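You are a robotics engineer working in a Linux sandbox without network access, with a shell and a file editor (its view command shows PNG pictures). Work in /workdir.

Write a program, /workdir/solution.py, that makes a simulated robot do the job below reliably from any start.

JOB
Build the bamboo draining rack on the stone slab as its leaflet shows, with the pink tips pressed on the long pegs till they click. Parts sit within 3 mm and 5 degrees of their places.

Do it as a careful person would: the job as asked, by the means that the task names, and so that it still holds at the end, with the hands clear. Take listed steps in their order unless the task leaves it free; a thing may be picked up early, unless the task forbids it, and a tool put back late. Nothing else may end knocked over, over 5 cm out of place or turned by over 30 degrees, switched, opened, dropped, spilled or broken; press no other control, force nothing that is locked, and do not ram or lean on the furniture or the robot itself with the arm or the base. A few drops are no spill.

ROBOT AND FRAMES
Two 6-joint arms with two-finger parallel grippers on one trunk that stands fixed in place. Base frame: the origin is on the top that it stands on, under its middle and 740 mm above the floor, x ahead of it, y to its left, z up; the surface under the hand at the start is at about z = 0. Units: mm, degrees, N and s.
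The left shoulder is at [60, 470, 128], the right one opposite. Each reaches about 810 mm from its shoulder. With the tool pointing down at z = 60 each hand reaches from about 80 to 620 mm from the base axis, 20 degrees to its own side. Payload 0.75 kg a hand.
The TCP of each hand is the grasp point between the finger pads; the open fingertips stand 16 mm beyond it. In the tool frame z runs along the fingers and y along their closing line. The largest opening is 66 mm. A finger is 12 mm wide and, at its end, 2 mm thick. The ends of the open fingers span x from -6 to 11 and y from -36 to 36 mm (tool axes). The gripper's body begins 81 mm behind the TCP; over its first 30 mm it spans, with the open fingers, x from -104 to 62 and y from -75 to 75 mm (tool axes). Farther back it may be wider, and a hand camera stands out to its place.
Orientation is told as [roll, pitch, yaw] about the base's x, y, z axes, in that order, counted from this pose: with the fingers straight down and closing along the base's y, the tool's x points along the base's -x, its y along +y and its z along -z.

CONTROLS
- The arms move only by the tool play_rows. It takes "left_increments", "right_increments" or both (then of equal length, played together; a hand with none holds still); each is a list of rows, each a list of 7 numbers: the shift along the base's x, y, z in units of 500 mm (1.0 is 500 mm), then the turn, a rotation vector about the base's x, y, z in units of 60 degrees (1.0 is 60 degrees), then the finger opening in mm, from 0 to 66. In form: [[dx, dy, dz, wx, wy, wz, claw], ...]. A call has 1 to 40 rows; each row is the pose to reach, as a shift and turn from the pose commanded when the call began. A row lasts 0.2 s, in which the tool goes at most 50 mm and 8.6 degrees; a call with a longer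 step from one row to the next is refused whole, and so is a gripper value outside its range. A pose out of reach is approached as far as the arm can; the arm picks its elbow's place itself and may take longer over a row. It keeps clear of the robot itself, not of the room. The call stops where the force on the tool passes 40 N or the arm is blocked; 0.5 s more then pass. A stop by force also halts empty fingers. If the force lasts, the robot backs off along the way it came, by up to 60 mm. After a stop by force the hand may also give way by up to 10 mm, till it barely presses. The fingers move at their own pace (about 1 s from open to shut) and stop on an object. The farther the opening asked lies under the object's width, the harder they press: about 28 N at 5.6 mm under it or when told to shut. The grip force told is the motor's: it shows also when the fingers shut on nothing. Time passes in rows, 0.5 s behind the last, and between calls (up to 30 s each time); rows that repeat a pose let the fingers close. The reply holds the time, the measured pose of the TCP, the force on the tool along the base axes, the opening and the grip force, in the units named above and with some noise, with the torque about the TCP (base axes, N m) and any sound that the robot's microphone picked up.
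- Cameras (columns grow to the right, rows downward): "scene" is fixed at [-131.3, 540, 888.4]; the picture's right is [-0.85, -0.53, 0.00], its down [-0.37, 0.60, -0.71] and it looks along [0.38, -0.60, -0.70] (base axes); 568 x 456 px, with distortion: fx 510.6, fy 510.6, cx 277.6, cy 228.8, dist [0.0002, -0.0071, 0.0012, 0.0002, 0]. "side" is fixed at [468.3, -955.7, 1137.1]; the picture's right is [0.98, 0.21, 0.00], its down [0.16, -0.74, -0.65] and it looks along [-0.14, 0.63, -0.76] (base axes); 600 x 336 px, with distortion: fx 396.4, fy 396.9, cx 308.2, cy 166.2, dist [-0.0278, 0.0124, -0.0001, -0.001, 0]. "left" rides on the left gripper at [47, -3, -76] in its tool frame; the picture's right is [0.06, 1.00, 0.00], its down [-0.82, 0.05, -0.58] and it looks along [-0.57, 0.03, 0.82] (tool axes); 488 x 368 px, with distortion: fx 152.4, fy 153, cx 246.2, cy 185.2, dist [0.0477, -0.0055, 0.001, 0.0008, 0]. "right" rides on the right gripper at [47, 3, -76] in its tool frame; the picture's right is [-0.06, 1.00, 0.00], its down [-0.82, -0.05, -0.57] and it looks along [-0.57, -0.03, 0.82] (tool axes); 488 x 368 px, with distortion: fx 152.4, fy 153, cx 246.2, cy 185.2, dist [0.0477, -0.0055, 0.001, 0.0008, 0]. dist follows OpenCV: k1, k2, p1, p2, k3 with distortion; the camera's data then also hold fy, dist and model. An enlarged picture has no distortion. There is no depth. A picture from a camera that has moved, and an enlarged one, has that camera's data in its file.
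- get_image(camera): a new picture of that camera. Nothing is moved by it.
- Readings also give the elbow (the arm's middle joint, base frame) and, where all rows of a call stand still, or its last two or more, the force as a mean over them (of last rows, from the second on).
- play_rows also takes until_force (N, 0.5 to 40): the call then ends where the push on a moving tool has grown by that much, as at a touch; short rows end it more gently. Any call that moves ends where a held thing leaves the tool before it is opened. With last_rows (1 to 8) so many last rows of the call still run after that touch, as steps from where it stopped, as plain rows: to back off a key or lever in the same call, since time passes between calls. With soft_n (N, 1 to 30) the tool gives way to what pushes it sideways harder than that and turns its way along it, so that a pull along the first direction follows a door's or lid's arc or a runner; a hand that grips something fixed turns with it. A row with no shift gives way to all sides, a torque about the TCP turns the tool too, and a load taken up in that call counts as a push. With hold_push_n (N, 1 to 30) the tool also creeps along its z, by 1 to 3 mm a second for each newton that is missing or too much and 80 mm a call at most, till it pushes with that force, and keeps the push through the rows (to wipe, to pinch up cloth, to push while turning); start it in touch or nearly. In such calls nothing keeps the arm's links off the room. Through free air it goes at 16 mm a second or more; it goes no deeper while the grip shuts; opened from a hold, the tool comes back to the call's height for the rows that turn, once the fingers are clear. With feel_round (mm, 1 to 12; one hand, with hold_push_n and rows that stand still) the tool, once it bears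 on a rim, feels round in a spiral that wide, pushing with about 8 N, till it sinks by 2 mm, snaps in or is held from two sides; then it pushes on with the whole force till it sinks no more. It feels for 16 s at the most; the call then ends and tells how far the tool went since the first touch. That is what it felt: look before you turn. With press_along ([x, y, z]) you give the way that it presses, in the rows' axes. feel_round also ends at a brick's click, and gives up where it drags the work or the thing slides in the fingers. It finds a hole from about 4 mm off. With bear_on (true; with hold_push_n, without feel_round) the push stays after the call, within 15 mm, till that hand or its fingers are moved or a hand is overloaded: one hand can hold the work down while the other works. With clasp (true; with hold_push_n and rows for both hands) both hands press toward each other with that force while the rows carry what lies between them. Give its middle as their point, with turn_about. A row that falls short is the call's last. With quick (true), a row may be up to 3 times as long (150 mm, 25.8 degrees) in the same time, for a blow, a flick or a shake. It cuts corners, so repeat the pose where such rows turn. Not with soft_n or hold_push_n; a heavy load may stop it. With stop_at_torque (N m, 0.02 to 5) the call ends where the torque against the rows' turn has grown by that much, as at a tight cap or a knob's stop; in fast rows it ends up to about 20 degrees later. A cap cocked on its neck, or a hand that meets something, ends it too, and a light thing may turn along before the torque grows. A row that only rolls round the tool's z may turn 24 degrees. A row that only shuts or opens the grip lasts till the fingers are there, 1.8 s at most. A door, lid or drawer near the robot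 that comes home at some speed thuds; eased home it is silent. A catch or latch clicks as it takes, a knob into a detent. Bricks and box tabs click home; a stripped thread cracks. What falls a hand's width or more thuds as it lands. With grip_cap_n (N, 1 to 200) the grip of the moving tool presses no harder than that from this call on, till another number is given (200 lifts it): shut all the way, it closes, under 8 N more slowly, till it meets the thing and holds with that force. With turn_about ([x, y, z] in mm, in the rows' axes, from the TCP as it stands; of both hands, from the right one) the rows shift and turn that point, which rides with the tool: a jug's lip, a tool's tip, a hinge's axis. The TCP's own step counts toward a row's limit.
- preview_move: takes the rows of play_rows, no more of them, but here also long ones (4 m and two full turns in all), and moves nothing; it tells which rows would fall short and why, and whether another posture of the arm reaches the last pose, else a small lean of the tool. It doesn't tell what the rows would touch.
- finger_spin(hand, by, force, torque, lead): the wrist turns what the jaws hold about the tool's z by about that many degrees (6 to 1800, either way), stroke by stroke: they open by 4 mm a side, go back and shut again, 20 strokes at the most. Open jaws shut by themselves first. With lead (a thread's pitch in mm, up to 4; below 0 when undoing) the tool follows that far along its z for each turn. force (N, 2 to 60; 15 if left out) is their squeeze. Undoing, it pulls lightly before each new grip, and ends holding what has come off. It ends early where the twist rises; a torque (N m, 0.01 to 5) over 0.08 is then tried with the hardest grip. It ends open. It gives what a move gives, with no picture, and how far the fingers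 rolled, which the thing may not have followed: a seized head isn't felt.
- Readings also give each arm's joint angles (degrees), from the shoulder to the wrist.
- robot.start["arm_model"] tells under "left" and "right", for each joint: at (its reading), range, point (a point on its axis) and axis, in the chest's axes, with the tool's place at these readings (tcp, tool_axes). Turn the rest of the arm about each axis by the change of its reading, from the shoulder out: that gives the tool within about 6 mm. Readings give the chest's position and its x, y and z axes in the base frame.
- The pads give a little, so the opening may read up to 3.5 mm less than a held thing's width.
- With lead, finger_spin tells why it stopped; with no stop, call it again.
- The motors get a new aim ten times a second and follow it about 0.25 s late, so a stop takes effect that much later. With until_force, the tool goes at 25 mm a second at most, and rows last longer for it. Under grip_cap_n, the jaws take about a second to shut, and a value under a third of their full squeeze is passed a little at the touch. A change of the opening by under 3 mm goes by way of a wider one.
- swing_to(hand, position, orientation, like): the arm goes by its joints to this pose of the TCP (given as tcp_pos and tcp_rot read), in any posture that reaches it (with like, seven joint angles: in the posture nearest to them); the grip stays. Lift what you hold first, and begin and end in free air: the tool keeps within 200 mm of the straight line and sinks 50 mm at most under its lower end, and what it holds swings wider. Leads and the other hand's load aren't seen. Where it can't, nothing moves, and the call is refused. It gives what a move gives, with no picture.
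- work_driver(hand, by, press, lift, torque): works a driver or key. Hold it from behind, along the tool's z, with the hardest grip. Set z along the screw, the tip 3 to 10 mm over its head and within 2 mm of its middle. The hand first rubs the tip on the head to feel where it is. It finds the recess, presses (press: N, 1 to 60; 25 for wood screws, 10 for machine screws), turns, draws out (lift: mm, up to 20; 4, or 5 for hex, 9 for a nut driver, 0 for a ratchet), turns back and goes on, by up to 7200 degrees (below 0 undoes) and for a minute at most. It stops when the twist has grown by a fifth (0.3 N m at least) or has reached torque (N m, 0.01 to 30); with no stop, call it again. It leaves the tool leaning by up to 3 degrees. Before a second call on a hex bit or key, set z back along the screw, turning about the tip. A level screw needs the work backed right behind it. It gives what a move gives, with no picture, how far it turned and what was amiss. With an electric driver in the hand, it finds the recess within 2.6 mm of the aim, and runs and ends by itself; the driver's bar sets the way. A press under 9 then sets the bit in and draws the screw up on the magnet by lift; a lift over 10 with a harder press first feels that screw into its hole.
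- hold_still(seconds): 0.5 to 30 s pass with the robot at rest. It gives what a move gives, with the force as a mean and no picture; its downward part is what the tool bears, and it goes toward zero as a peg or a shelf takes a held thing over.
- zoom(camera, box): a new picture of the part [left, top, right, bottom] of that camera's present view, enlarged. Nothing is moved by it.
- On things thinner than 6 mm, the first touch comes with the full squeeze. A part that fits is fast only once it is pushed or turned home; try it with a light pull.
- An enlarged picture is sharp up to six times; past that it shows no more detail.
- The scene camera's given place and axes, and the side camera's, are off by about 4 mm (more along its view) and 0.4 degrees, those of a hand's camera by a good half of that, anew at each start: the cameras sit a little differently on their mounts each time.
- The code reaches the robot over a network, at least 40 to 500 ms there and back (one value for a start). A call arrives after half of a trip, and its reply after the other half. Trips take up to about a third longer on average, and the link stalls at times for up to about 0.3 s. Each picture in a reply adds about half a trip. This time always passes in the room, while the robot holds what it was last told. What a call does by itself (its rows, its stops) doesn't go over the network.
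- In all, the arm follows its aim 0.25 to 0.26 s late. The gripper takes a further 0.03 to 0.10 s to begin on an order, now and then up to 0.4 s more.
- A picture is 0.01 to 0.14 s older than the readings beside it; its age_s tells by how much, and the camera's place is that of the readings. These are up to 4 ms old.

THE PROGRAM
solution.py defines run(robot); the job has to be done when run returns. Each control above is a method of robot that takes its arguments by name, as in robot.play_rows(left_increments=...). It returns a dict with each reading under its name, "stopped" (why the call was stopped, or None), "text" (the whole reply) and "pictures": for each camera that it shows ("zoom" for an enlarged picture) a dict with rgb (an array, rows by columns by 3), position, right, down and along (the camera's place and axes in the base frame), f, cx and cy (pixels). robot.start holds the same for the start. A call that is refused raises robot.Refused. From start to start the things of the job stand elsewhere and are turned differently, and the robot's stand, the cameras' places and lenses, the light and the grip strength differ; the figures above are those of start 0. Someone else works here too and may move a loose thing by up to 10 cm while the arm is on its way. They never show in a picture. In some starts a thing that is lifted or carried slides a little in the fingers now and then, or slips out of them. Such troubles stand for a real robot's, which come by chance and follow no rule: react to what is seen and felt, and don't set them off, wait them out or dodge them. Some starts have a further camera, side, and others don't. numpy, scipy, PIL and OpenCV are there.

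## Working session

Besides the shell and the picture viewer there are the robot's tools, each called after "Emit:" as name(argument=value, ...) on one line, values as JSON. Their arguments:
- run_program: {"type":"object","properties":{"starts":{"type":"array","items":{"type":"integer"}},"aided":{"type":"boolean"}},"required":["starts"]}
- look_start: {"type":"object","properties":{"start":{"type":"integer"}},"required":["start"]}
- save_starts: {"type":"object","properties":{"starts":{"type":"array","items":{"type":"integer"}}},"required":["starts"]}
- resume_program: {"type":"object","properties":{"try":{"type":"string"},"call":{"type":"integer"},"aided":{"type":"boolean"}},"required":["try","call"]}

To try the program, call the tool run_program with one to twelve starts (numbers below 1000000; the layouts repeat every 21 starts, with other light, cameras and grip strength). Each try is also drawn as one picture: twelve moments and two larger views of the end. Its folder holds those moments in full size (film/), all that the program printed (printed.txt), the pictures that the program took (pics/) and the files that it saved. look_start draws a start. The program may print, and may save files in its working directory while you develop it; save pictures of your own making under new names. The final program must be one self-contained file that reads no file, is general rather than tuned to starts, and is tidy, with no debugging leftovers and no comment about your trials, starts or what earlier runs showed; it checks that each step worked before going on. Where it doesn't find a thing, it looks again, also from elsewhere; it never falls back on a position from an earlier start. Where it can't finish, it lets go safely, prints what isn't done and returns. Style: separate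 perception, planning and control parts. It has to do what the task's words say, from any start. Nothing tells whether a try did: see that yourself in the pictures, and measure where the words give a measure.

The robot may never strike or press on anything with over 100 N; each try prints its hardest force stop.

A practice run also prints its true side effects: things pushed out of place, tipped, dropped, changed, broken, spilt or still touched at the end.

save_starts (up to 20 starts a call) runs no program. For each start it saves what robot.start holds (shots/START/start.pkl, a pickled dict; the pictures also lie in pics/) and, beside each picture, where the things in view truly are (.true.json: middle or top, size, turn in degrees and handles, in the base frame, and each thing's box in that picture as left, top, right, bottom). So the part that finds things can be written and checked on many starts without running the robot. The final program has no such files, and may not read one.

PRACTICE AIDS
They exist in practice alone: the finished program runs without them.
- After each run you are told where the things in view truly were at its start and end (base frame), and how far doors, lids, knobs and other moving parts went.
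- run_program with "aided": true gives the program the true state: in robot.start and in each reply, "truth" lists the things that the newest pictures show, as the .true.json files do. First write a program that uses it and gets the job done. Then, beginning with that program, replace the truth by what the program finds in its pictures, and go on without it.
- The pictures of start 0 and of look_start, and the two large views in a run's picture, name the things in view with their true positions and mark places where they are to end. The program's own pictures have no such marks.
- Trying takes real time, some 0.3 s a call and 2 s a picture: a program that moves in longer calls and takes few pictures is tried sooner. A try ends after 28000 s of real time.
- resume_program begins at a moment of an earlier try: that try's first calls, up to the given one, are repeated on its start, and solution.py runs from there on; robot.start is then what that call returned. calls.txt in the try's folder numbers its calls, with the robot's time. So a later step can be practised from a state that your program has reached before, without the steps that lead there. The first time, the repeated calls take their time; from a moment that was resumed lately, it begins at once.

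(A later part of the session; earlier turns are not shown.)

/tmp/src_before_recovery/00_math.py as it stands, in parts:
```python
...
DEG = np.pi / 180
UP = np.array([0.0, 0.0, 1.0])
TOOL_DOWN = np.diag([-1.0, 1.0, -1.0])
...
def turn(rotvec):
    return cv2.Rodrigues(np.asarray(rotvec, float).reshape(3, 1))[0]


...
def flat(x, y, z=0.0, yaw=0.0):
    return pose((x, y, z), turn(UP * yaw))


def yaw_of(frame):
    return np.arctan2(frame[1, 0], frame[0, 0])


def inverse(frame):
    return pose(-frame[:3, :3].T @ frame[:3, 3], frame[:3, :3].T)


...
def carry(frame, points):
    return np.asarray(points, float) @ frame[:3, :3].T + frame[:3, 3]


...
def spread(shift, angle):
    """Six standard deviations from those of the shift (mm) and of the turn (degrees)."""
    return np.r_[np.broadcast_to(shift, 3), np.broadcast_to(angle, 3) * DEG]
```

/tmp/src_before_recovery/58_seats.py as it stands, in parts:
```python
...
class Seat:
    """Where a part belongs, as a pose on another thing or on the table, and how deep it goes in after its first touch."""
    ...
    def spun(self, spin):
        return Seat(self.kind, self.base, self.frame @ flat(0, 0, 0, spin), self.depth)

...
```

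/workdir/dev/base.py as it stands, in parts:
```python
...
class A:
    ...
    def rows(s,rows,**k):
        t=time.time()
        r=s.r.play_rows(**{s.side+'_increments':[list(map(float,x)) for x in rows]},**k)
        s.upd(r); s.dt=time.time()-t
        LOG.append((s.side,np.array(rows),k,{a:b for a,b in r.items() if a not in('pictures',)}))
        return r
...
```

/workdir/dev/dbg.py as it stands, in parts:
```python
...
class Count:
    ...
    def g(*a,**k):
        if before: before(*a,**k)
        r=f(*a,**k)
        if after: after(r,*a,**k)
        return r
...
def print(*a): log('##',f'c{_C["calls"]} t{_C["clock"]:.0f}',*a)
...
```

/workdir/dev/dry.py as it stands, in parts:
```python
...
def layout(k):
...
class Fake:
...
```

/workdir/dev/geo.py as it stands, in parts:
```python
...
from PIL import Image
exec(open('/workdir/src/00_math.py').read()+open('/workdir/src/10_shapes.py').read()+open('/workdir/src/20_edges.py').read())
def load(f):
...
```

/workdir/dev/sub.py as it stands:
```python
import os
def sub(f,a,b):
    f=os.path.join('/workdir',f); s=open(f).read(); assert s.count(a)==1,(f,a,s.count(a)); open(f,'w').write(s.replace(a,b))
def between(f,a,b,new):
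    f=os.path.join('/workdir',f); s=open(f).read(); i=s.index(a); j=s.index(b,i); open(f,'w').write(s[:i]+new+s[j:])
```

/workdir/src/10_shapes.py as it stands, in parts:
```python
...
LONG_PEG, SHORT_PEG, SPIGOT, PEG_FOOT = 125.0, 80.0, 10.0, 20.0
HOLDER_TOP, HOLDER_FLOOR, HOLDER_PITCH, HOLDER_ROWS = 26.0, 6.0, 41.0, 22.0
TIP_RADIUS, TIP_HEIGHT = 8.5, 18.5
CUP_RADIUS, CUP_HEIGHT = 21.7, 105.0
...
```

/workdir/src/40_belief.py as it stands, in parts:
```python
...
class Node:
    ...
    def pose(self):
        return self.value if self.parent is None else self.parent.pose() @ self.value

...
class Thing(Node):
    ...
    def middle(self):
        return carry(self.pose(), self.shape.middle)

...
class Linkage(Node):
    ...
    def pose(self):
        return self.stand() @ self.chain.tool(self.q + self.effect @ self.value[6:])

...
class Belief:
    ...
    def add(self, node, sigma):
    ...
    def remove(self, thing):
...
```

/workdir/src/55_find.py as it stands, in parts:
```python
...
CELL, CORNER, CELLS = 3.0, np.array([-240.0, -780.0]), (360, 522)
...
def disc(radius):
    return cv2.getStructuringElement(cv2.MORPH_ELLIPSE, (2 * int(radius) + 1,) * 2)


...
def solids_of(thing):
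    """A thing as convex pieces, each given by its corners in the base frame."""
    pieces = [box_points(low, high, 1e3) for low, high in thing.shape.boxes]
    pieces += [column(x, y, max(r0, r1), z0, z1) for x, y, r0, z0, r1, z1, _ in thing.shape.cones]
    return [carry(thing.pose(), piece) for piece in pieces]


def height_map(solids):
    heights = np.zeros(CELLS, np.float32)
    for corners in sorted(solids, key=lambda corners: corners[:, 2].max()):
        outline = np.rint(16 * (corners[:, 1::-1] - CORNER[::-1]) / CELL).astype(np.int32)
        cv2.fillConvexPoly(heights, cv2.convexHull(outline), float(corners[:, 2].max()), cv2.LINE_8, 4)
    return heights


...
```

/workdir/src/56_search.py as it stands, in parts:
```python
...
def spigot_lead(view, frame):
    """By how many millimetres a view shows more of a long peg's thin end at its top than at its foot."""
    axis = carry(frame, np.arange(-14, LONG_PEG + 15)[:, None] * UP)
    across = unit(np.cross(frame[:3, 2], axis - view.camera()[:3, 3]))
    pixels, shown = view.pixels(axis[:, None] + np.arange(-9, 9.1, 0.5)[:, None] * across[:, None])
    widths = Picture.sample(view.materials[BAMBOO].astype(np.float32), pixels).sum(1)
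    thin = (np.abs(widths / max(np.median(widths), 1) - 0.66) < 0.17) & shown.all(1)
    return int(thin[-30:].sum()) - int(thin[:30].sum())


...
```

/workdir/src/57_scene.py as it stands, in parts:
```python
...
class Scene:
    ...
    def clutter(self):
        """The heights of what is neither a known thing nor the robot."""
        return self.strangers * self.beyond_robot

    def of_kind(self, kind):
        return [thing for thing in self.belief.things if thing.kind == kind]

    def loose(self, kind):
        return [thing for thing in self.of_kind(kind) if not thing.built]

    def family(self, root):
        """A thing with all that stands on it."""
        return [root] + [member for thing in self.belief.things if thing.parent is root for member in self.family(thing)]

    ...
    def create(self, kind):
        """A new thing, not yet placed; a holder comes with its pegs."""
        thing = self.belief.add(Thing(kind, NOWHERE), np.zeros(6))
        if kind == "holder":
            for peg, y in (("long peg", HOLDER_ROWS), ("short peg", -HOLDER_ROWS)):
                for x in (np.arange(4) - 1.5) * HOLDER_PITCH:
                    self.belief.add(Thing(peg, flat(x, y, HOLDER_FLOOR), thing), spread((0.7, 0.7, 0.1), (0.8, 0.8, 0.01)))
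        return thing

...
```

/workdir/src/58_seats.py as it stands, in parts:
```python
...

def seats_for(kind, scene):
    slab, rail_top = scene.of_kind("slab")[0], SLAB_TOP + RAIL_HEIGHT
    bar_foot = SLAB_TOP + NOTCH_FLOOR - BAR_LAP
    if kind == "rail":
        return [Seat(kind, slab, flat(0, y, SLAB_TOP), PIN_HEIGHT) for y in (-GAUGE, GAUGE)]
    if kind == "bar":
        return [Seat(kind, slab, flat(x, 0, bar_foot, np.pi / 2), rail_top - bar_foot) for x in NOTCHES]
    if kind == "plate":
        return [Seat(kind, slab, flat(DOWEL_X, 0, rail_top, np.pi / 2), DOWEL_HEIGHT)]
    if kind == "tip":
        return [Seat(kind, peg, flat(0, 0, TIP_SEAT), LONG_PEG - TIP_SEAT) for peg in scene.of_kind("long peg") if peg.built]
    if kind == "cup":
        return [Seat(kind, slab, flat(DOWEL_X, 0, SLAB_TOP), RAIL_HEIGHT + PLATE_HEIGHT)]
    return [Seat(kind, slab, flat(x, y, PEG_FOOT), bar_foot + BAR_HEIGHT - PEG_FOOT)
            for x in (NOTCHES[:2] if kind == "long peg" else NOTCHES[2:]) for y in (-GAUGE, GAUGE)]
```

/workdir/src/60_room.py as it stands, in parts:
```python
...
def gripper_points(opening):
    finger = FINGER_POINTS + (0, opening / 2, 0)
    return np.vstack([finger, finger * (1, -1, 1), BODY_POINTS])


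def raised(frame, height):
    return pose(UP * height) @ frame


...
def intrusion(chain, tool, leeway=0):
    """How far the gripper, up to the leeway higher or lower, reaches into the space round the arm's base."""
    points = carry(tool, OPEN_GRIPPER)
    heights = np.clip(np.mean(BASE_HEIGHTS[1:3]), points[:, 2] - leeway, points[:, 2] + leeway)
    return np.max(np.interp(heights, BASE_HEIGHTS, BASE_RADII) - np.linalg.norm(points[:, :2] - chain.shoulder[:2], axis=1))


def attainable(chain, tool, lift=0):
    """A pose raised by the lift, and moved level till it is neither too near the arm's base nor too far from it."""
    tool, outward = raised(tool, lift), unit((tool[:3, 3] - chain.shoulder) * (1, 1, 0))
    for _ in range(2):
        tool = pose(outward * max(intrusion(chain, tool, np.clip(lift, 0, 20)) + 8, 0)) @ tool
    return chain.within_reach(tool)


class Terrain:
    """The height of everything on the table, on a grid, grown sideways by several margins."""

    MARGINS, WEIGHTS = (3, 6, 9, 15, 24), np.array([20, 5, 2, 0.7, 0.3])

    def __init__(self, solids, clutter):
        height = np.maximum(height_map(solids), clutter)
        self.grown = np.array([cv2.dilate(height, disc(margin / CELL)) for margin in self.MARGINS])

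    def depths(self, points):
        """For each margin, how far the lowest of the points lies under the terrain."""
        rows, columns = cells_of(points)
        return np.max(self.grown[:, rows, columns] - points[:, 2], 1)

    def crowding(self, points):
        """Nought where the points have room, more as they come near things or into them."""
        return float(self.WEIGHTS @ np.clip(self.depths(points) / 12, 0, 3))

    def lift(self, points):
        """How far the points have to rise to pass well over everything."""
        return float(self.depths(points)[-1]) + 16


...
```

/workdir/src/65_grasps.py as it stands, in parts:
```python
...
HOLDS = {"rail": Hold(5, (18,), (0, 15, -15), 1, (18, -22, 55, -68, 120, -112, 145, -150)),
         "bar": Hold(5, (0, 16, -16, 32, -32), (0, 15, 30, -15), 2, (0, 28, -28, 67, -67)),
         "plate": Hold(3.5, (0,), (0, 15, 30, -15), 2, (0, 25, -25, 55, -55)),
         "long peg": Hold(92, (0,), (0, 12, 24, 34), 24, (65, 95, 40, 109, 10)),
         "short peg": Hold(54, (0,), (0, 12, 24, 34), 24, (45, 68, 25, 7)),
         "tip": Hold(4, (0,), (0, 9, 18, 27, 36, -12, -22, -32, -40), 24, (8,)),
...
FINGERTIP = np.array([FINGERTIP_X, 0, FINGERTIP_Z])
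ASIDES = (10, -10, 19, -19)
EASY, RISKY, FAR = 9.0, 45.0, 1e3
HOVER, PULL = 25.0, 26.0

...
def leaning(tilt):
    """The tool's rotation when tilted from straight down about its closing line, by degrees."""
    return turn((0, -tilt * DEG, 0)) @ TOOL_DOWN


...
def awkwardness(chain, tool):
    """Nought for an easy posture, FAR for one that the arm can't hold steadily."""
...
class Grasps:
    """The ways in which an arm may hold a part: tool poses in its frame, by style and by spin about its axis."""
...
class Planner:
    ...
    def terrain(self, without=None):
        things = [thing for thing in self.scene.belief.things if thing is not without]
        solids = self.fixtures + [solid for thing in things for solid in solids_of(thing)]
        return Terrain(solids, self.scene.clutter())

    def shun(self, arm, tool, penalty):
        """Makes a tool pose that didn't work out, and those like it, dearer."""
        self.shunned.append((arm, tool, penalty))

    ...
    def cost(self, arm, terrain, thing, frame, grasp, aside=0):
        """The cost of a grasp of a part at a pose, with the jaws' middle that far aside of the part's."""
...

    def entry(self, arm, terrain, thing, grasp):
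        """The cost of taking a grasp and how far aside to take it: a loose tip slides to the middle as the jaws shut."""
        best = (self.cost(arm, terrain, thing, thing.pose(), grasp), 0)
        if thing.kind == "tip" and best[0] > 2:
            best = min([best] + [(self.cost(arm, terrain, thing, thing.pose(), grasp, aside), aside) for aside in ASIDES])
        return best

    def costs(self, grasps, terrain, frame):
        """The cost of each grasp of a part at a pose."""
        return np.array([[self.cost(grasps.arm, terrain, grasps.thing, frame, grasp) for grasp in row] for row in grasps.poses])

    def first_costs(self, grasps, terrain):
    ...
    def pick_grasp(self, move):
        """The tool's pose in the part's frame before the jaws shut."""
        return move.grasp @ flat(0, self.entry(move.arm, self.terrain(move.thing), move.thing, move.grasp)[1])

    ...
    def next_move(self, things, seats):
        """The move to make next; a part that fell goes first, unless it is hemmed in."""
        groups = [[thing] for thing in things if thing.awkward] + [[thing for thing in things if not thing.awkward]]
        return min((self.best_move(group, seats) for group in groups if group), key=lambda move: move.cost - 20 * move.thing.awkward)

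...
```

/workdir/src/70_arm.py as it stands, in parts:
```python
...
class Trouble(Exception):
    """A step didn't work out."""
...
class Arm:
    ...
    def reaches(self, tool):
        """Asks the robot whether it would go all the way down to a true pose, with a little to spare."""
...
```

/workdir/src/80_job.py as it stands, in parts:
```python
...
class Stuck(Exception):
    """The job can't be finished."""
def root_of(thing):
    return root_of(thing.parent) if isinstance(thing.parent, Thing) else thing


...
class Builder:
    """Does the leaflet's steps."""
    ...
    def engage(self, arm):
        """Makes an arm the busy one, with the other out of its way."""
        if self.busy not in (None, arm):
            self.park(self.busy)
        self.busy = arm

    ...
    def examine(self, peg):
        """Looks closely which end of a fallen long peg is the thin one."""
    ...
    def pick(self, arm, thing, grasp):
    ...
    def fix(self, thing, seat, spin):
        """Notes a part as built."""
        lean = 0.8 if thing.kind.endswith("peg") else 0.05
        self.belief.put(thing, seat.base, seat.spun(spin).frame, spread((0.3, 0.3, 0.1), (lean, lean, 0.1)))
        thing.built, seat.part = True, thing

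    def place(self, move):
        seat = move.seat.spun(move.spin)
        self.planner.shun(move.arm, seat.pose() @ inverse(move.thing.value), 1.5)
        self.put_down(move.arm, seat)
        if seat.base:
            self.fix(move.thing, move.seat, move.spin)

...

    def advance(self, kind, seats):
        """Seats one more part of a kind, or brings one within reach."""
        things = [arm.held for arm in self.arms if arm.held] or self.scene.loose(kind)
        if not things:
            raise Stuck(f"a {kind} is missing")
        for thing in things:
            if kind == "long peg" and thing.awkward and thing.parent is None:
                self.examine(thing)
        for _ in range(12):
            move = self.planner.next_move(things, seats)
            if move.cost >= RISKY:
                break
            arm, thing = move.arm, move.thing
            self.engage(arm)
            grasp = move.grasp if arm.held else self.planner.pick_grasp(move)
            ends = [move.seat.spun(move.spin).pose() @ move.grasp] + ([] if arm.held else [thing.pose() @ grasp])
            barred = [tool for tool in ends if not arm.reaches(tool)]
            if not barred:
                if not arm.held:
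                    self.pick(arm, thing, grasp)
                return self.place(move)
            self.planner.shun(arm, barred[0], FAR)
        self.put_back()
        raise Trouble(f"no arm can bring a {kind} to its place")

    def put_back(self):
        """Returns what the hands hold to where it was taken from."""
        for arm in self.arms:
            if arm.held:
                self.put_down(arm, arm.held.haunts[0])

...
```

View /tmp/m.png

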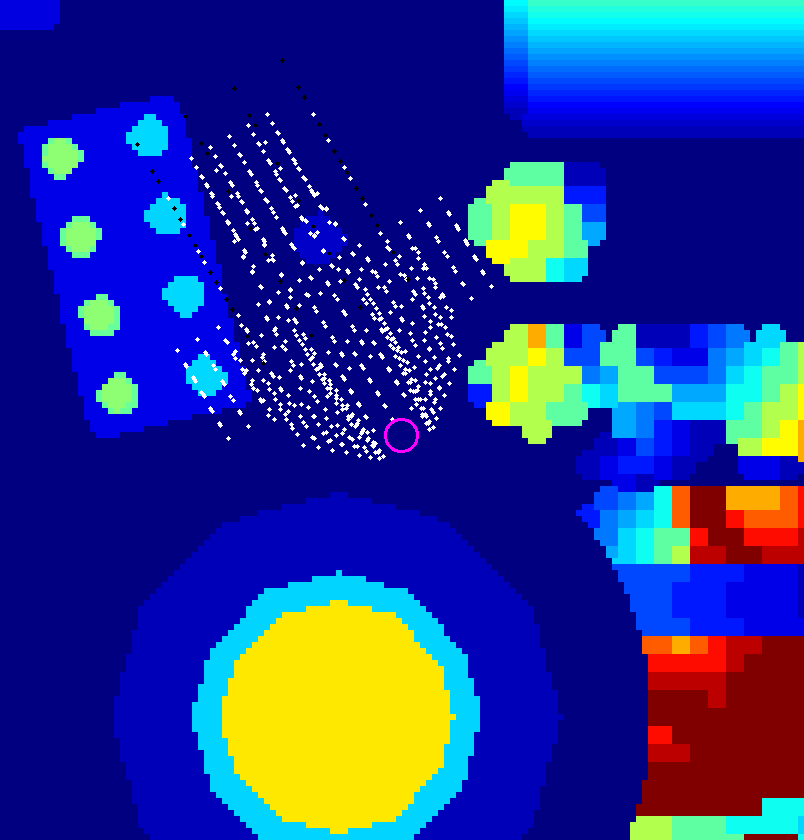

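```bash
cd /workdir && cat > /tmp/s7.py <<'EOF'
src=open('/workdir/dev/dry.py').read().split("for k in map(int,sys.argv[1:]):")[0]; exec(src)
k=10
r=Fake(k); b=r.b=Builder(r); B=b.belief; things,H=layout(k); b.scene.strangers=H
for kind,v,p in things: B.add(Thing(kind,v,None if p is None else B.things[p]),spread(1,1))
tip=min(b.scene.of_kind('tip'),key=lambda t:np.linalg.norm(t.middle()[:2]-(202,-501)))
for t in b.scene.of_kind('long peg')+[t for t in b.scene.of_kind('tip') if t is not tip]: B.remove(t)
T=b.planner.terrain(tip); arm=b.arms[0]; rows=[]
import itertools
for yaw,tilt,lean,aside in itertools.product(range(-180,180,10),range(-60,21,10),(0,-10,10,-20,20,-30,30),(0,10,-10,19,-19)):
    tool=pose(tip.middle()*(1,1,0)+UP*(4+abs(np.sin(lean*DEG))*8),turn(UP*yaw*DEG)@turn((lean*DEG,0,0))@leaning(tilt))@pose(-FINGERTIP)@pose((0,aside,0))
    pts=carry(tool,gripper_points(27+2*abs(aside)))
    if pts[:,2].min()<1.5: continue
    d=T.depths(pts)
    if d[0]>0: continue
    rows.append((T.crowding(pts),yaw,tilt,lean,aside,awkwardness(arm.chain,tool),intrusion(arm.chain,tool),intrusion(arm.chain,raised(tool,13),13),T.depths(carry(attainable(arm.chain,tool,52),gripper_points(27+2*abs(aside))))[0],d))
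rows.sort(key=lambda r:r[0]+max(r[7],0))
for x in rows[:25]: print([np.round(v,1) for v in x])
EOF
python3 /tmp/s7.py | sed 's/np.int64//g;s/np.float64//g;s/np.float32//g'
```

```text
[(4.0), (140), (0), (10), (0), (1044.5), (33.6), (33.6), (18.5), array([ -2.7,  -2.7,   6. ,  49.6, 115.1])]
[(11.2), (140), (0), (0), (-19), (1041.7), (32.6), (32.6), (46.8), array([ -4. ,   9.8,  24.8,  98.8, 120.8])]
[(1.7), (90), (-20), (0), (-19), (1079.2), (47.3), (47.3), (-50.5), array([-2.3, -2.3, -2.3, 14.3, 54.8])]
[(1.7), (80), (-20), (0), (-10), (1082.1), (48.3), (48.3), (-34.6), array([-2.3, -2.3, -2.3, 14.3, 54.8])]
[(11.8), (130), (0), (0), (-19), (1055.2), (38.5), (38.5), (46.8), array([ -4. ,   6.8,  49.8,  49.8, 109.8])]
[(5.7), (-120), (20), (0), (0), (1085.9), (49.5), (49.5), (-9.1), array([-2.3, -2.3, 16.3, 64.6, 86.9])]
[(3.0), (70), (-10), (0), (0), (1098.4), (53.4), (53.4), (-11.1), array([-3.1, -3.1, -3.1, 67. , 98.9])]
[(1.7), (100), (-20), (0), (-19), (1103.6), (55.0), (55.0), (-54.3), array([-2.3, -2.3, -2.3, 14.3, 86.4])]
[(5.1), (130), (-10), (10), (0), (1095.2), (52.2), (52.2), (7.5), array([-1.8, -1.7, 18.5, 18.5, 64.5])]
[(1.7), (90), (-20), (0), (-10), (1108.1), (56.3), (56.3), (-50.5), array([-2.3, -2.3, -1.5, 14.3, 82.5])]
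[(24.0), (140), (0), (10), (10), (1045.6), (34.1), (34.1), (80.1), array([ -1.4,  47.8,  47.8,  49.8, 123.5])]
[(4.3), (-30), (10), (0), (10), (1000.0), (54.0), (54.0), (45.8), array([ -3.1,  -3.1,   7.8,  79.4, 128.7])]
[(3.0), (80), (-20), (0), (0), (1112.7), (57.6), (57.6), (-34.6), array([-2.3, -2.3, -1.5, 59.4, 78.5])]
[(3.0), (70), (-10), (-10), (-19), (1116.2), (58.4), (58.4), (35.2), array([ -1.8,  -0.3,  -0.3,  57.4, 124.5])]
[(4.9), (-30), (10), (-10), (-10), (1113.0), (57.5), (57.5), (78.5), array([ -1.8,   2.5,   5.1,  86.7, 139.5])]
[(6.6), (80), (-30), (0), (0), (1107.4), (56.1), (56.1), (-28.2), array([-0.4,  7.9,  7.9, 19.6, 80. ])]
[(24.0), (130), (0), (10), (0), (1061.7), (40.8), (40.8), (18.5), array([ -2.7,  47.8,  47.8,  49.7, 103.5])]
[(6.9), (-20), (10), (-10), (0), (1115.4), (58.2), (58.2), (6.7), array([ -1.8,   6.6,   6.6,  99.2, 122.8])]
[(24.0), (60), (-10), (0), (-10), (1063.5), (41.5), (41.7), (55.5), array([ -3.1,  55.6,  78.3, 107.2, 127.7])]
[(12.2), (130), (-10), (0), (-19), (1099.1), (53.6), (53.6), (15.0), array([-3.1, 16.4, 16.4, 30.2, 82.6])]
[(24.0), (-130), (20), (0), (0), (1068.2), (43.4), (43.4), (10.9), array([ -2.3,  52.9,  64.6,  76.3, 116.8])]
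[(19.3), (-30), (10), (0), (19), (1083.7), (48.8), (48.8), (44.5), array([ -1. ,  27.9,  27.9,  79.4, 128.7])]
[(13.1), (130), (-10), (10), (10), (1108.0), (56.1), (56.1), (56.7), array([-1.8, 16.8, 18.7, 57.3, 70. ])]
[(14.9), (120), (-10), (0), (-19), (1110.5), (57.0), (57.0), (-55.1), array([-3.1, 20.4, 20.4, 40.9, 82.6])]
[(14.9), (130), (-10), (0), (-10), (1112.0), (57.4), (57.4), (24.1), array([-3.1, 20.4, 20.4, 54.2, 82.6])]
```

```bash
cd /workdir && sed -i "s/for t in b.scene.of_kind('long peg')+/for t in b.scene.of_kind('long peg')+b.scene.of_kind('short peg')+/; s/rows\[:25\]/rows[:12]/; s/r\[0\]+max(r\[7\],0)/r[0]+r[5]/" /tmp/s7.py && python3 /tmp/s7.py | sed 's/np.int64//g;s/np.float64//g;s/np.float32//g'
```

```text
[(4.3), (-30), (10), (0), (10), (1000.0), (54.0), (54.0), (45.8), array([ -3.1,  -3.1,   7.8,  79.4, 128.7])]
[(7.5), (-50), (20), (0), (19), (1000.0), (58.2), (58.2), (12.6), array([-2.1,  3.7, 17.9, 72.4, 87.8])]
[(3.0), (40), (-30), (0), (0), (1019.9), (14.0), (20.7), (-2.7), array([ -1.5,  -1.5,  -1.5,  77.7, 101.1])]
[(24.0), (-20), (10), (0), (0), (1000.0), (60.8), (60.8), (45.8), array([ -3.1,  79.4,  95.2, 118.2, 128.7])]
[(24.0), (-20), (10), (0), (10), (1000.0), (59.0), (59.0), (45.8), array([ -3.1,  79.4,  95.2, 118.2, 128.7])]
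[(24.0), (-20), (10), (0), (19), (1000.0), (56.3), (56.3), (45.8), array([ -3.1,  79.4,  95.2, 118.2, 128.7])]
[(24.0), (-20), (10), (10), (19), (1000.0), (59.9), (59.9), (63.6), array([ -1.8,  85. , 101.4, 123.3, 142.1])]
[(24.0), (-10), (10), (-10), (0), (1000.0), (60.0), (60.0), (6.7), array([ -1.8,  52.3,  57.7,  99.2, 122.8])]
[(24.0), (130), (-10), (0), (0), (1000.0), (60.5), (60.5), (35.5), array([-3.1, 40.9, 60.9, 73.5, 82.6])]
[(3.0), (60), (-30), (0), (-19), (1025.8), (21.3), (24.3), (14.7), array([ -1.5,  -1.5,  -1.5, 113. , 138.5])]
[(3.0), (50), (-30), (0), (-10), (1026.0), (19.3), (24.5), (-23.2), array([ -1.5,  -1.5,  -1.5, 115.5, 153.5])]
[(3.2), (40), (-30), (0), (10), (1027.2), (17.8), (25.2), (-23.2), array([ -1.5,   0.3,   0.3,  77.7, 101.1])]
```

```bash
cd /workdir && cat > /tmp/s7.py <<'EOF'
src=open('/workdir/dev/dry.py').read().split("for k in map(int,sys.argv[1:]):")[0]; exec(src)
from scipy.optimize import differential_evolution
from scipy.ndimage import distance_transform_edt as edt, map_coordinates
k=10
for gone in (['long peg'],['long peg','short peg']):
    r=Fake(k); b=r.b=Builder(r); B=b.belief; things,H=layout(k); b.scene.strangers=H
    for kind,v,p in things: B.add(Thing(kind,v,None if p is None else B.things[p]),spread(1,1))
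    tip=min(b.scene.of_kind('tip'),key=lambda t:np.linalg.norm(t.middle()[:2]-(202,-501)))
    for t in [t for t in B.things if t.kind in gone+['tip']]: B.remove(t)
    arm=b.arms[0]
    h=np.maximum(height_map([s for t in B.things for s in solids_of(t)]+b.planner.fixtures),b.scene.clutter())[80:230,20:170]
    occ=h[:,:,None]>np.arange(0,100)*3.+1.5; sd=(edt(~occ)-edt(occ))*3; sd-=np.sign(sd)*1.5
    def tool_of(x):
        yaw,tilt,lean,aside,z,dx=x
        return pose(tip.middle()*(1,1,0)+UP*z,turn(UP*yaw*DEG)@turn((lean*DEG,0,0))@leaning(tilt))@pose(-FINGERTIP)@pose((dx,aside,0))
    def parts(x):
        tool=tool_of(x); pts=carry(tool,gripper_points(27+2*abs(x[3])))
        c=map_coordinates(sd,[(pts[:,0]-CORNER[0])/3-80,(pts[:,1]-CORNER[1])/3-20,(pts[:,2]-1.5)/3],order=1,mode='nearest').min()
        return c,pts[:,2].min(),intrusion(arm.chain,tool),intrusion(arm.chain,raised(tool,13),13)
    def f(x):
        c,z,i,i2=parts(x); return -min(c,12)+3*max(1.5-z,0)+max(i-2,0)+.02*abs(x[2])
    for lean in (0.01,20):
        res=differential_evolution(f,[(-100,100),(-55,20),(-lean,lean),(-19,19),(4,11),(-2,2)],seed=1,maxiter=80,popsize=25,polish=False)
        print(gone,res.x.round(1),np.round(parts(res.x),1),awkwardness(arm.chain,tool_of(res.x)))
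EOF
python3 /tmp/s7.py | sed 's/np.int64//g;s/np.float64//g;s/np.float32//g'
```

```text
['long peg'] [ 21.4 -29.6  -0.   10.1   8.4   2. ] [ 0.3  6.9 -5.1  5.1] 3.5238855969714806
['long peg'] [ 20.5 -26.8  -2.1   8.7   9.5  -0.7] [ 0.5  5.8 -4.9  4.2] 3.0235016473052676
['long peg', 'short peg'] [ 34.9 -34.1   0.    1.4  11.   -1.9] [11.9  7.1  2.  11.4] 1008.5638137491383
['long peg', 'short peg'] [ 35.6 -31.7  -3.3   0.7   6.2  -1.9] [12.1  1.6  1.8 14.8] 1012.2288945746798
```

```bash
cd /workdir && cat > /tmp/s8.py <<'EOF'
src=open('/workdir/dev/dry.py').read().split("for k in map(int,sys.argv[1:]):")[0]; exec(src)
k=10
for n in (0,1,2,4):
    r=Fake(k); b=r.b=Builder(r); B=b.belief; things,H=layout(k); b.scene.strangers=H
    for kind,v,p in things: B.add(Thing(kind,v,None if p is None else B.things[p]),spread(1,1))
    tip=min(b.scene.of_kind('tip'),key=lambda t:np.linalg.norm(t.middle()[:2]-(202,-501)))
    near=sorted(b.scene.of_kind('short peg'),key=lambda t:np.linalg.norm(t.middle()-tip.middle()))[:n]
    for t in b.scene.of_kind('long peg')+near+[t for t in b.scene.of_kind('tip') if t is not tip]: B.remove(t)
    T=b.planner.terrain(tip); arm=b.arms[0]; g=Grasps(arm,tip); rows=[]
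    for row,tilt in zip(g.poses,HOLDS['tip'].tilts):
        for gr,spin in zip(row,g.spins):
            for aside in (0,)+ASIDES:
                tool=tip.pose()@gr@pose((0,aside,0)); c=b.planner.cost(arm,T,tip,tip.pose(),gr,aside)
                if c<FAR: rows.append((c,tilt,round(yaw_of(tool@pose(rotation=TOOL_DOWN))/DEG),aside,awkwardness(arm.chain,tool),intrusion(arm.chain,tool),T.depths(carry(tool,gripper_points(27+2*abs(aside))))))
    rows.sort(key=lambda r:r[0]); print(n)
    for x in rows[:3]: print([np.round(v,1) for v in x])
EOF
python3 /tmp/s8.py | sed 's/np.int64//g;s/np.float64//g;s/np.float32//g'; sed -n 130,264p src/55_find.py
```

```text
0
[(78.0), (-40), (30), (0), (2.2), (-16.9), array([ 31. ,  57.1,  57.1,  97.6, 106.4])]
[(84.0), (-12), (-15), (0), (0.0), (-12.4), array([113.7, 113.7, 125.3, 134.3, 143.3])]
[(84.0), (-22), (-15), (0), (0.0), (-25.1), array([115.5, 120.9, 130.1, 138. , 145.9])]
1
[(43.1), (-40), (30), (10), (3.7), (-15.4), array([  8.5,  42.6,  68.5,  79.2, 106.4])]
[(65.3), (-40), (30), (0), (2.2), (-16.9), array([ -0.8,  57.1,  57.1,  97.6, 106.4])]
[(84.0), (-12), (-15), (0), (0.0), (-12.4), array([113.7, 113.7, 125.3, 134.3, 143.3])]
2
[(43.1), (-40), (30), (10), (3.7), (-15.4), array([  8.5,  42.6,  68.5,  79.2, 106.4])]
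[(65.3), (-40), (30), (0), (2.2), (-16.9), array([ -0.8,  57.1,  57.1,  97.6, 106.4])]
[(84.0), (-12), (-15), (0), (0.0), (-12.4), array([113.7, 113.7, 125.3, 134.3, 143.3])]
4
[(29.6), (-40), (30), (10), (3.7), (-15.4), array([  8.5,   8.5,   8.5,  79.2, 106.4])]
[(29.6), (-40), (30), (19), (4.9), (-14.3), array([  8.5,   8.5,  10. ,  79.2, 106.4])]
[(65.3), (-40), (30), (0), (2.2), (-16.9), array([ -0.8,  57.1,  57.1,  97.6, 106.4])]
    return np.where(count > 0, np.where(known, values, 0).sum(axis) / np.maximum(count, 1), default), known.mean(axis)


def fused(views, pick, height):
    return known_mean(np.array([view.layer(pick(view), height) for view in views]), 0, np.nan)[0]


def peaks(scores, spots, least, apart, most=8):
    """Indices of the best scores, no two of whose spots lie close together."""
    found = []
    for index in np.argsort(-scores)[:2000]:
        if scores[index] < least or len(found) == most:
            break
        if all(np.linalg.norm(spots[index] - spots[other]) > apart for other in found):
            found.append(index)
    return found


def patch(xs, ys):
    return np.array([(x, y) for x in xs for y in ys], float)


def sweep(layer, spots, groups, step):
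    """For each yaw in steps of degrees, the layer's values at each group of points laid on each spot."""
    flat_layer, origin = np.pad(layer, 60, constant_values=np.nan).astype(np.float32), np.array(cells_of(spots)).T + 60
    for yaw in np.arange(0, 180, step) * DEG:
        offsets = [np.rint(group @ turn(UP * yaw)[:2, :2].T / CELL).astype(int) @ (flat_layer.shape[1], 1) for group in groups]
        yield yaw, [flat_layer.ravel()[(origin @ (flat_layer.shape[1], 1))[:, None] + offset] for offset in offsets]


def best_poses(results, spots, least, apart):
    yaws, scores = (np.array(values) for values in zip(*results))
    return [flat(*spots[i], 0, yaws[scores[:, i].argmax()]) for i in peaks(scores.max(0), spots, least, apart)]


def find_blocks(views, region, material, length, width, height, hole=0.0):
    """Likely poses of a block of one material."""
    def shade(view):
        return np.where(view.materials[BAMBOO] > 0.3, np.nan, view.materials[GREEN]) if material == GREEN else view.materials[material]

    layer = fused(views, shade, 0.7 * height)
    near = cv2.dilate((layer > 0.6).astype(np.uint8), disc(hole / CELL + 2 * (hole > 0))) > 0
    spots = GRID[::2, ::2][(near & region)[::2, ::2]]
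    if not len(spots):
        return []
    along, across = np.linspace(-1, 1, 13) * (length / 2 - 7), np.linspace(-1, 1, 2 + 2 * (width > 30)) * max(width / 2 - 7, 2)
    inner, gap = patch(along, across), 6 + 0.35 * height
    groups = [inner[np.linalg.norm(inner, axis=1) >= hole + 3 * (hole > 0)]]
    groups += [patch(side * (length / 2 + gap + np.array([0, 4])), across) for side in (-1, 1)]
    groups += [patch(along, [side * (width / 2 + gap)]) for side in (-1, 1)] + [patch((-7, 7), (-7, 7))]
    results = []
    for yaw, values in sweep(layer, spots, groups, 3 if length > 200 else 5):
        inside, seen = known_mean(values[0], 1, 0)
        outside = [known_mean(group, 1, 0.3 if material == GREEN else 1)[0] for group in values[1:]]
        spill = 0.5 * np.maximum(outside[0], outside[1]) + 0.25 * (outside[2] + outside[3]) + 0.4 * outside[4] * (hole > 0)
        results.append((yaw, inside - spill - 0.8 * np.maximum((0.6 if material == GREEN else 0.95) - seen, 0)))
    return best_poses(results, spots, 0.55, 22)


def find_slabs(views, region):
    """Likely poses of a rectangle that is darker than the table all round."""
    layer = fused(views, lambda view: view.level, SLAB_TOP)
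    stony = cv2.blur(np.nan_to_num(fused(views, lambda view: view.materials[STONE], SLAB_TOP), nan=0.7), (41, 41))
    spots = GRID[::3, ::3][((stony > 0.45) & region & np.isfinite(layer))[::3, ::3]]
    if not len(spots):
        return []
    groups = [group for side in (-1, 1) for gap in (-9, 14)
              for group in (patch(np.linspace(-140, 140, 7), [side * (80 + gap)]), patch([side * (160 + gap)], np.linspace(-60, 60, 4)))]
    results = []
    for yaw, values in sweep(layer, spots, groups, 5):
        steps = [values[i + 2] - values[i] for i in (0, 1, 4, 5)]
        sides = np.array([np.nan_to_num(np.where(step > 0.42, 0, np.clip(step / 0.1, -1, 1)), nan=0.3).mean(1) for step in steps])
        results.append((yaw, 0.6 * sides.mean(0) + 0.4 * sides.min(0)))
    return best_poses(results, spots, 0.4, 40)[:3]


def smoothed(layer, radius):
    kernel = disc(radius / CELL).astype(np.float32)
    return cv2.filter2D(np.nan_to_num(layer).astype(np.float32), -1, kernel / kernel.sum())


def find_tips(views, region):
    layer = fused(views, lambda view: view.materials[PINK], TIP_HEIGHT / 2)
    scores = (1.4 * smoothed(layer, 7) - 1.5 * smoothed(layer, 27))[region]
    return [flat(*GRID[region][i]) for i in peaks(scores, GRID[region], 0.45, 15)]


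def find_cups(views, region):
    layers = [fused(views, lambda view: view.materials[WHITE], height) for height in (15, 55, 100)]
    inner = np.array([smoothed(layer, CUP_RADIUS - 2) for layer in layers])
    outer = np.array([smoothed(layer, 2.5 * CUP_RADIUS) for layer in layers])
    scores = (0.5 * (inner.min(0) + inner.mean(0)) - 0.8 * outer.mean(0))[region]
    return [flat(*GRID[region][i]) for i in peaks(scores, GRID[region], 0.15, 25, 6)]


def find(kind, views, region):
    """Likely poses, best first, of a kind of thing that stands on the table within a region of the grid."""
    if kind in ("slab", "tip", "cup"):
        return {"slab": find_slabs, "tip": find_tips, "cup": find_cups}[kind](views, region)
    if kind.endswith("peg"):
        return []
    shape = SHAPES[kind]
    length, width, _ = shape.high - shape.low
    return find_blocks(views, region, shape.material, length, width, shape.boxes[:, 1, 2].max(), 22.4 * (kind == "plate"))


def carve(views, things):
    """The height of what is neither table nor a known thing: space that no view sees through."""
    levels = np.r_[8:100:12, 110:290:20]
    points = np.stack(np.broadcast_arrays(*np.moveaxis(GRID[1::3, 1::3, None], -1, 0), levels), -1).reshape(-1, len(levels), 3)
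    free, blocked = np.zeros(points.shape[:2], bool), np.zeros(points.shape[:2], bool)
    for view in views:
        depth, borne_out = view.silhouettes(things)
        bare = cv2.medianBlur((view.materials[TABLE] > 0.5).astype(np.uint8), 3)
        bare = cv2.erode(cv2.morphologyEx(borne_out | bare, cv2.MORPH_OPEN, disc(4)), disc(1))
        pixels, shown = view.pixels(points)
        x, y = np.moveaxis(np.clip(np.rint(pixels), 0, view.picture.size - 1).astype(int), -1, 0)
        behind = (depth[y, x] > 0) & (np.linalg.norm(points - view.camera()[:3, 3], axis=-1) > depth[y, x])
        free |= shown & (bare[y, x] > 0) & ~behind
        blocked |= shown & (bare[y, x] == 0) & (depth[y, x] == 0)
    standing = np.logical_and.accumulate(blocked & ~free, axis=1).sum(1)
    heights = np.r_[0, levels + np.gradient(levels) / 2][standing].reshape(CELLS[0] // 3, -1)
    return lean_leaflets(np.kron(heights, np.ones((3, 3))), views)


def lean_leaflets(heights, views):
    """Views from the front can't see through the space over a sheet that leans back; this clears it."""
    paper = smoothed(fused(views, lambda view: view.materials[WHITE], 10), 75) > 0.3
    solid = cv2.morphologyEx((heights > 0).astype(np.uint8), cv2.MORPH_CLOSE, np.ones((1, 13), np.uint8))
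    solid &= cv2.dilate(paper.astype(np.uint8), disc(45 / CELL))
    sheet = cv2.morphologyEx(solid, cv2.MORPH_OPEN, np.ones((25, 45), np.uint8))
    sheet = (cv2.dilate(sheet, np.ones((13, 7), np.uint8)) & solid) > 0
    count = np.cumsum(sheet, 0)
    behind = (count - np.maximum.accumulate(np.where(sheet, 0, count), 0)) * CELL
    return np.where(sheet, np.minimum(10 + LEAFLET_SLOPE * behind, 260), heights).astype(np.float32)
```

```bash
cd /workdir && python3 - <<'EOF'
exec(open('dev/sub.py').read())
sub('src/60_room.py','''    MARGINS, WEIGHTS = (3, 6, 9, 15, 24), np.array([20, 5, 2, 0.7, 0.3])

    def __init__(self, solids, clutter):
        height = np.maximum(height_map(solids), clutter)
        self.grown = np.array([cv2.dilate(height, disc(margin / CELL)) for margin in self.MARGINS])''',
'''    MARGINS, WEIGHTS = np.array([3, 6, 9, 15, 24]), np.array([20, 5, 2, 0.7, 0.3])

    def __init__(self, solids, clutter, tight):
        height = np.maximum(height_map(solids), clutter)
        self.grown = np.array([cv2.dilate(height, disc(margin / CELL)) for margin in self.MARGINS - 3 * tight])''')
sub('src/65_grasps.py','return Terrain(solids, self.scene.clutter())','return Terrain(solids, self.scene.clutter(), without is not None and without.awkward)')
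between('src/65_grasps.py','    def entry(self','    def costs(self','''    def entry(self, arm, terrain, thing, grasp):
        """The cost of taking a grasp, and the tool's pose for it: a loose tip slides to the middle as the jaws shut."""
        best = (self.cost(arm, terrain, thing, thing.pose(), grasp), grasp)
        if thing.kind == "tip" and best[0] > 2:
            nudges = NUDGES if thing.awkward and best[0] < FAR else NUDGES[:1]
            for nudge, aside in itertools.product(nudges, ASIDES):
                cost = self.cost(arm, terrain, thing, thing.pose(), nudge @ grasp, aside)
                best = min(best, (cost, nudge @ grasp @ flat(0, aside)), key=lambda option: option[0])
        return best

''')
sub('src/65_grasps.py','''        return move.grasp @ flat(0, self.entry(move.arm, self.terrain(move.thing), move.thing, move.grasp)[1])''',
'''        return self.entry(move.arm, self.terrain(move.thing), move.thing, move.grasp)[1]''')
sub('src/65_grasps.py','ASIDES = (10, -10, 19, -19)\n','ASIDES = (10, -10, 19, -19)\nNUDGES = [flat(0, 0, height, spin * DEG) for height in (0, 4) for spin in (0, -5, 5)]\n')
sub('src/80_job.py','''        self.put_back()
        raise Trouble(f"no arm can''','''        self.put_back()
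        for thing in things:
            thing.awkward = True
        raise Trouble(f"no arm can''')
EOF
cat > /tmp/s8.py <<'EOF'
src=open('/workdir/dev/dry.py').read().split("for k in map(int,sys.argv[1:]):")[0]; exec(src)
k=10
r=Fake(k); b=r.b=Builder(r); B=b.belief; things,H=layout(k); b.scene.strangers=H
for kind,v,p in things: B.add(Thing(kind,v,None if p is None else B.things[p]),spread(1,1))
tip=min(b.scene.of_kind('tip'),key=lambda t:np.linalg.norm(t.middle()[:2]-(202,-501))); tip.awkward=True
for t in b.scene.of_kind('long peg')+[t for t in b.scene.of_kind('tip') if t is not tip]: B.remove(t)
T=b.planner.terrain(tip); arm=b.arms[0]; g=Grasps(arm,tip); rows=[]; t0=time.time()
for row,dis in zip(g.poses,g.dislikes):
    for gr in row:
        c,gr=b.planner.entry(arm,T,tip,gr); tool=tip.pose()@gr; aside=carry(inverse(gr),tip.shape.middle)[1]
        if c<FAR: rows.append((c,dis,np.arccos(-gr[2,2])/DEG,round(yaw_of(tool@pose(rotation=TOOL_DOWN))/DEG),aside,carry(tool,FINGERTIP)[2],awkwardness(arm.chain,tool),intrusion(arm.chain,tool),T.depths(carry(tool,gripper_points(27+2*abs(aside))))))
rows.sort(key=lambda r:r[0]); print(time.time()-t0)
for x in rows[:8]: print([np.round(v,1) for v in x])
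EOF
python3 /tmp/s8.py | sed 's/np.int64//g;s/np.float64//g;s/np.float32//g'
```

```text
2.3830816745758057
[(63.6), (3.0), (40.0), (30), (-0.0), (4.0), (2.2), (-16.9), array([23.7, 31. , 57.1, 90.2, 97.6])]
[(66.3), (4.7), (50.0), (20), (-10.0), (9.3), (0.1), (-30.5), array([ 24.7,  24.7,  73.6, 105.3, 114.1])]
[(68.9), (4.4), (40.0), (20), (-10.0), (8.7), (0.2), (-18.7), array([ 18.9,  53.8,  64.1, 100.3, 124.3])]
[(69.3), (3.0), (40.0), (20), (-10.0), (8.0), (0.1), (-21.4), array([ 12.3,  14.1,  64.8, 101. , 105.3])]
[(73.0), (4.4), (40.0), (25), (-10.0), (8.7), (1.8), (-12.0), array([ 27.5,  37.5,  53.8,  74.4, 101.7])]
[(75.1), (2.7), (50.0), (-150), (-0.0), (5.3), (2.5), (-10.9), array([ 29.2,  38. ,  38. ,  94.3, 103.1])]
[(83.0), (4.7), (50.0), (30), (-0.0), (5.3), (0.2), (-27.8), array([ 35.3,  44.1,  60. ,  91.6, 109.3])]
[(84.0), (0.8), (12.0), (-15), (0.0), (4.0), (0.0), (-12.4), array([102.2, 113.7, 113.7, 125.3, 143.3])]
```

```bash
cd /workdir && sed -i "s/^for t in b.scene.of_kind('long peg')+/for t in sorted(b.scene.of_kind('short peg'),key=lambda t:np.linalg.norm(t.middle()-tip.middle()))[:int(sys.argv[1])]+b.scene.of_kind('long peg')+/; s/rows\[:8\]/rows[:4]/" /tmp/s8.py; for n in 1 2 4; do python3 /tmp/s8.py $n | sed 's/np.int64//g;s/np.float64//g;s/np.float32//g'; done
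```

```text
3.4930715560913086
[(7.0), (2.7), (50.0), (-150), (10.0), (9.3), (3.8), (-8.6), array([-4.3, -4.3, -4.3, 18.6, 93.1])]
[(9.6), (3.0), (40.0), (25), (-10.0), (8.0), (0.9), (-14.7), array([ -4.8,  -4.8,  -3.3,  75.2, 101. ])]
[(11.4), (3.0), (40.0), (20), (-19.0), (8.0), (0.1), (-21.4), array([ -3.3,  -3.3,  64.8,  79.4, 105.3])]
[(12.2), (4.4), (40.0), (25), (-10.0), (8.7), (1.8), (-12.0), array([ -5.5,  -5.5,  53.8,  74.4, 101.7])]
2.5760538578033447
[(6.5), (2.7), (50.0), (-150), (10.0), (9.3), (3.8), (-8.6), array([-4.3, -4.3, -4.3,  9.9, 93.1])]
[(9.6), (3.0), (40.0), (25), (-10.0), (8.0), (0.9), (-14.7), array([ -4.8,  -4.8,  -3.3,  75.2, 101. ])]
[(11.4), (3.0), (40.0), (20), (-19.0), (8.0), (0.1), (-21.4), array([ -3.3,  -3.3,  64.8,  79.4, 105.3])]
[(12.2), (4.4), (40.0), (25), (-10.0), (8.7), (1.8), (-12.0), array([ -5.5,  -5.5,  53.8,  74.4, 101.7])]
3.000783920288086
[(6.2), (2.7), (50.0), (-150), (10.0), (9.3), (3.8), (-8.6), array([-4.3, -4.3, -4.3,  4.7, 93.1])]
[(8.9), (3.0), (60.0), (-135), (-10.0), (9.9), (4.6), (-11.7), array([ -1.9,  -1.9,  -1.9, 114. , 150.1])]
[(9.6), (3.0), (40.0), (25), (-10.0), (8.0), (0.9), (-14.7), array([ -4.8,  -4.8,  -3.3,  75.2, 101. ])]
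[(11.4), (3.0), (40.0), (20), (-19.0), (8.0), (0.1), (-21.4), array([ -3.3,  -3.3,  64.8,  79.4, 105.3])]
```

```bash
cd /workdir && python3 - <<'EOF'
exec(open('dev/sub.py').read())
between('src/80_job.py','    def advance(self','    def put_back(self','''    def transfer(self, things, seats):
        """Takes one of the things to one of the seats, or to a place on the way; False if no arm can."""
        for _ in range(12):
            move = self.planner.next_move(things, seats)
            if move.cost >= RISKY:
                break
            arm, thing = move.arm, move.thing
            self.engage(arm)
            grasp = move.grasp if arm.held else self.planner.pick_grasp(move)
            ends = [move.seat.spun(move.spin).pose() @ move.grasp] + ([] if arm.held else [thing.pose() @ grasp])
            barred = [tool for tool in ends if not arm.reaches(tool)]
            if not barred:
                if not arm.held:
                    self.pick(arm, thing, grasp)
                self.place(move)
                return True
            self.planner.shun(arm, barred[0], FAR)
        return False

    def make_room(self, spot):
        """Moves the peg that stands nearest to a spot to a farther hole of its holder."""
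        def distance(item):
            return np.linalg.norm(item.pose()[:2, 3] - spot[:2])

        for holder in self.scene.of_kind("holder"):
            pegs = [peg for peg in self.scene.family(holder)[1:] if distance(peg) < 130]
            if pegs:
                peg = min(pegs, key=distance)
                holes = [hole for hole in empty_holes(peg.kind, holder, self.scene) if distance(hole) > distance(peg) + 50]
                if holes:
                    self.transfer([peg], holes)

    def advance(self, kind, seats):
        """Seats one more part of a kind, or brings one within reach."""
        things = [arm.held for arm in self.arms if arm.held] or self.scene.loose(kind)
        if not things:
            raise Stuck(f"a {kind} is missing")
        for thing in things:
            if kind == "long peg" and thing.awkward and thing.parent is None:
                self.examine(thing)
        if things[0].kind == kind and self.transfer(things, seats):
            return
        self.put_back()
        if things[0].awkward:
            self.make_room(things[0].middle())
        for thing in things:
            thing.awkward = thing.parent is None
        raise Trouble(f"no arm can bring a {kind} to its place")

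''')
sub('src/80_job.py','''        """Notes a part as built."""''','''        """Notes a part as sitting in a seat."""''')
sub('src/80_job.py','''thing.built, seat.part = True, thing''','''thing.built, seat.part = root_of(thing).kind == "slab", thing''')
sub('src/58_seats.py','''def seats_for(''','''def empty_holes(kind, holder, scene):
    pegs = scene.family(holder)[1:]
    return [Seat(kind, holder, hole, HOLDER_TOP - HOLDER_FLOOR) for hole in HOLDER_HOLES
            if all(np.linalg.norm((peg.value - hole)[:3, 3]) > 10 for peg in pegs)]


def seats_for(''')
sub('src/57_scene.py','''            for peg, y in (("long peg", HOLDER_ROWS), ("short peg", -HOLDER_ROWS)):
                for x in (np.arange(4) - 1.5) * HOLDER_PITCH:
                    self.belief.add(Thing(peg, flat(x, y, HOLDER_FLOOR), thing), spread((0.7, 0.7, 0.1), (0.8, 0.8, 0.01)))''',
'''            for peg, hole in zip(["long peg"] * 4 + ["short peg"] * 4, HOLDER_HOLES):
                self.belief.add(Thing(peg, hole, thing), spread((0.7, 0.7, 0.1), (0.8, 0.8, 0.01)))''')
sub('src/10_shapes.py','HOLDER_TOP, HOLDER_FLOOR, HOLDER_PITCH, HOLDER_ROWS = 26.0, 6.0, 41.0, 22.0\n',
'HOLDER_TOP, HOLDER_FLOOR = 26.0, 6.0\nHOLDER_HOLES = [flat(x, y, HOLDER_FLOOR) for y in (22, -22) for x in (-61.5, -20.5, 20.5, 61.5)]\n')
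EOF
grep -n "HOLDER_PITCH\|HOLDER_ROWS" src/* dev/*.py | head; python3 dev/dry.py 10 3 2>&1 | tail -8
```

```text
setback: no arm can bring a tip to its place
setback: no arm can bring a tip to its place
10 r:r1t0 r2t0 b:r0t0 r2t0 l3t15 l1t0 p:l~1t0 r0t0 l:r1t12 r0t12 r0t12 r0t0 t:r2t18 r2t9 [] r5t9 s:r0t0 [] t:r11t50 s:r0t12 r0t12 r0t0 r0t0 c:r0t0 71s rows3268 calls385 ['tip:hit3']
3 r:r2t15 r2t0 b:r0t0 r2t15 l5t30 r3t15 p:l~0t0 r0t0 l:r0t0 r0t0 r0t0 r0t0 t:r1t0 r1t9 r4t9 r8t40 s:r0t12 r0t12 r0t0 r0t0 c:r0t12 32s rows3110 calls367 []
```

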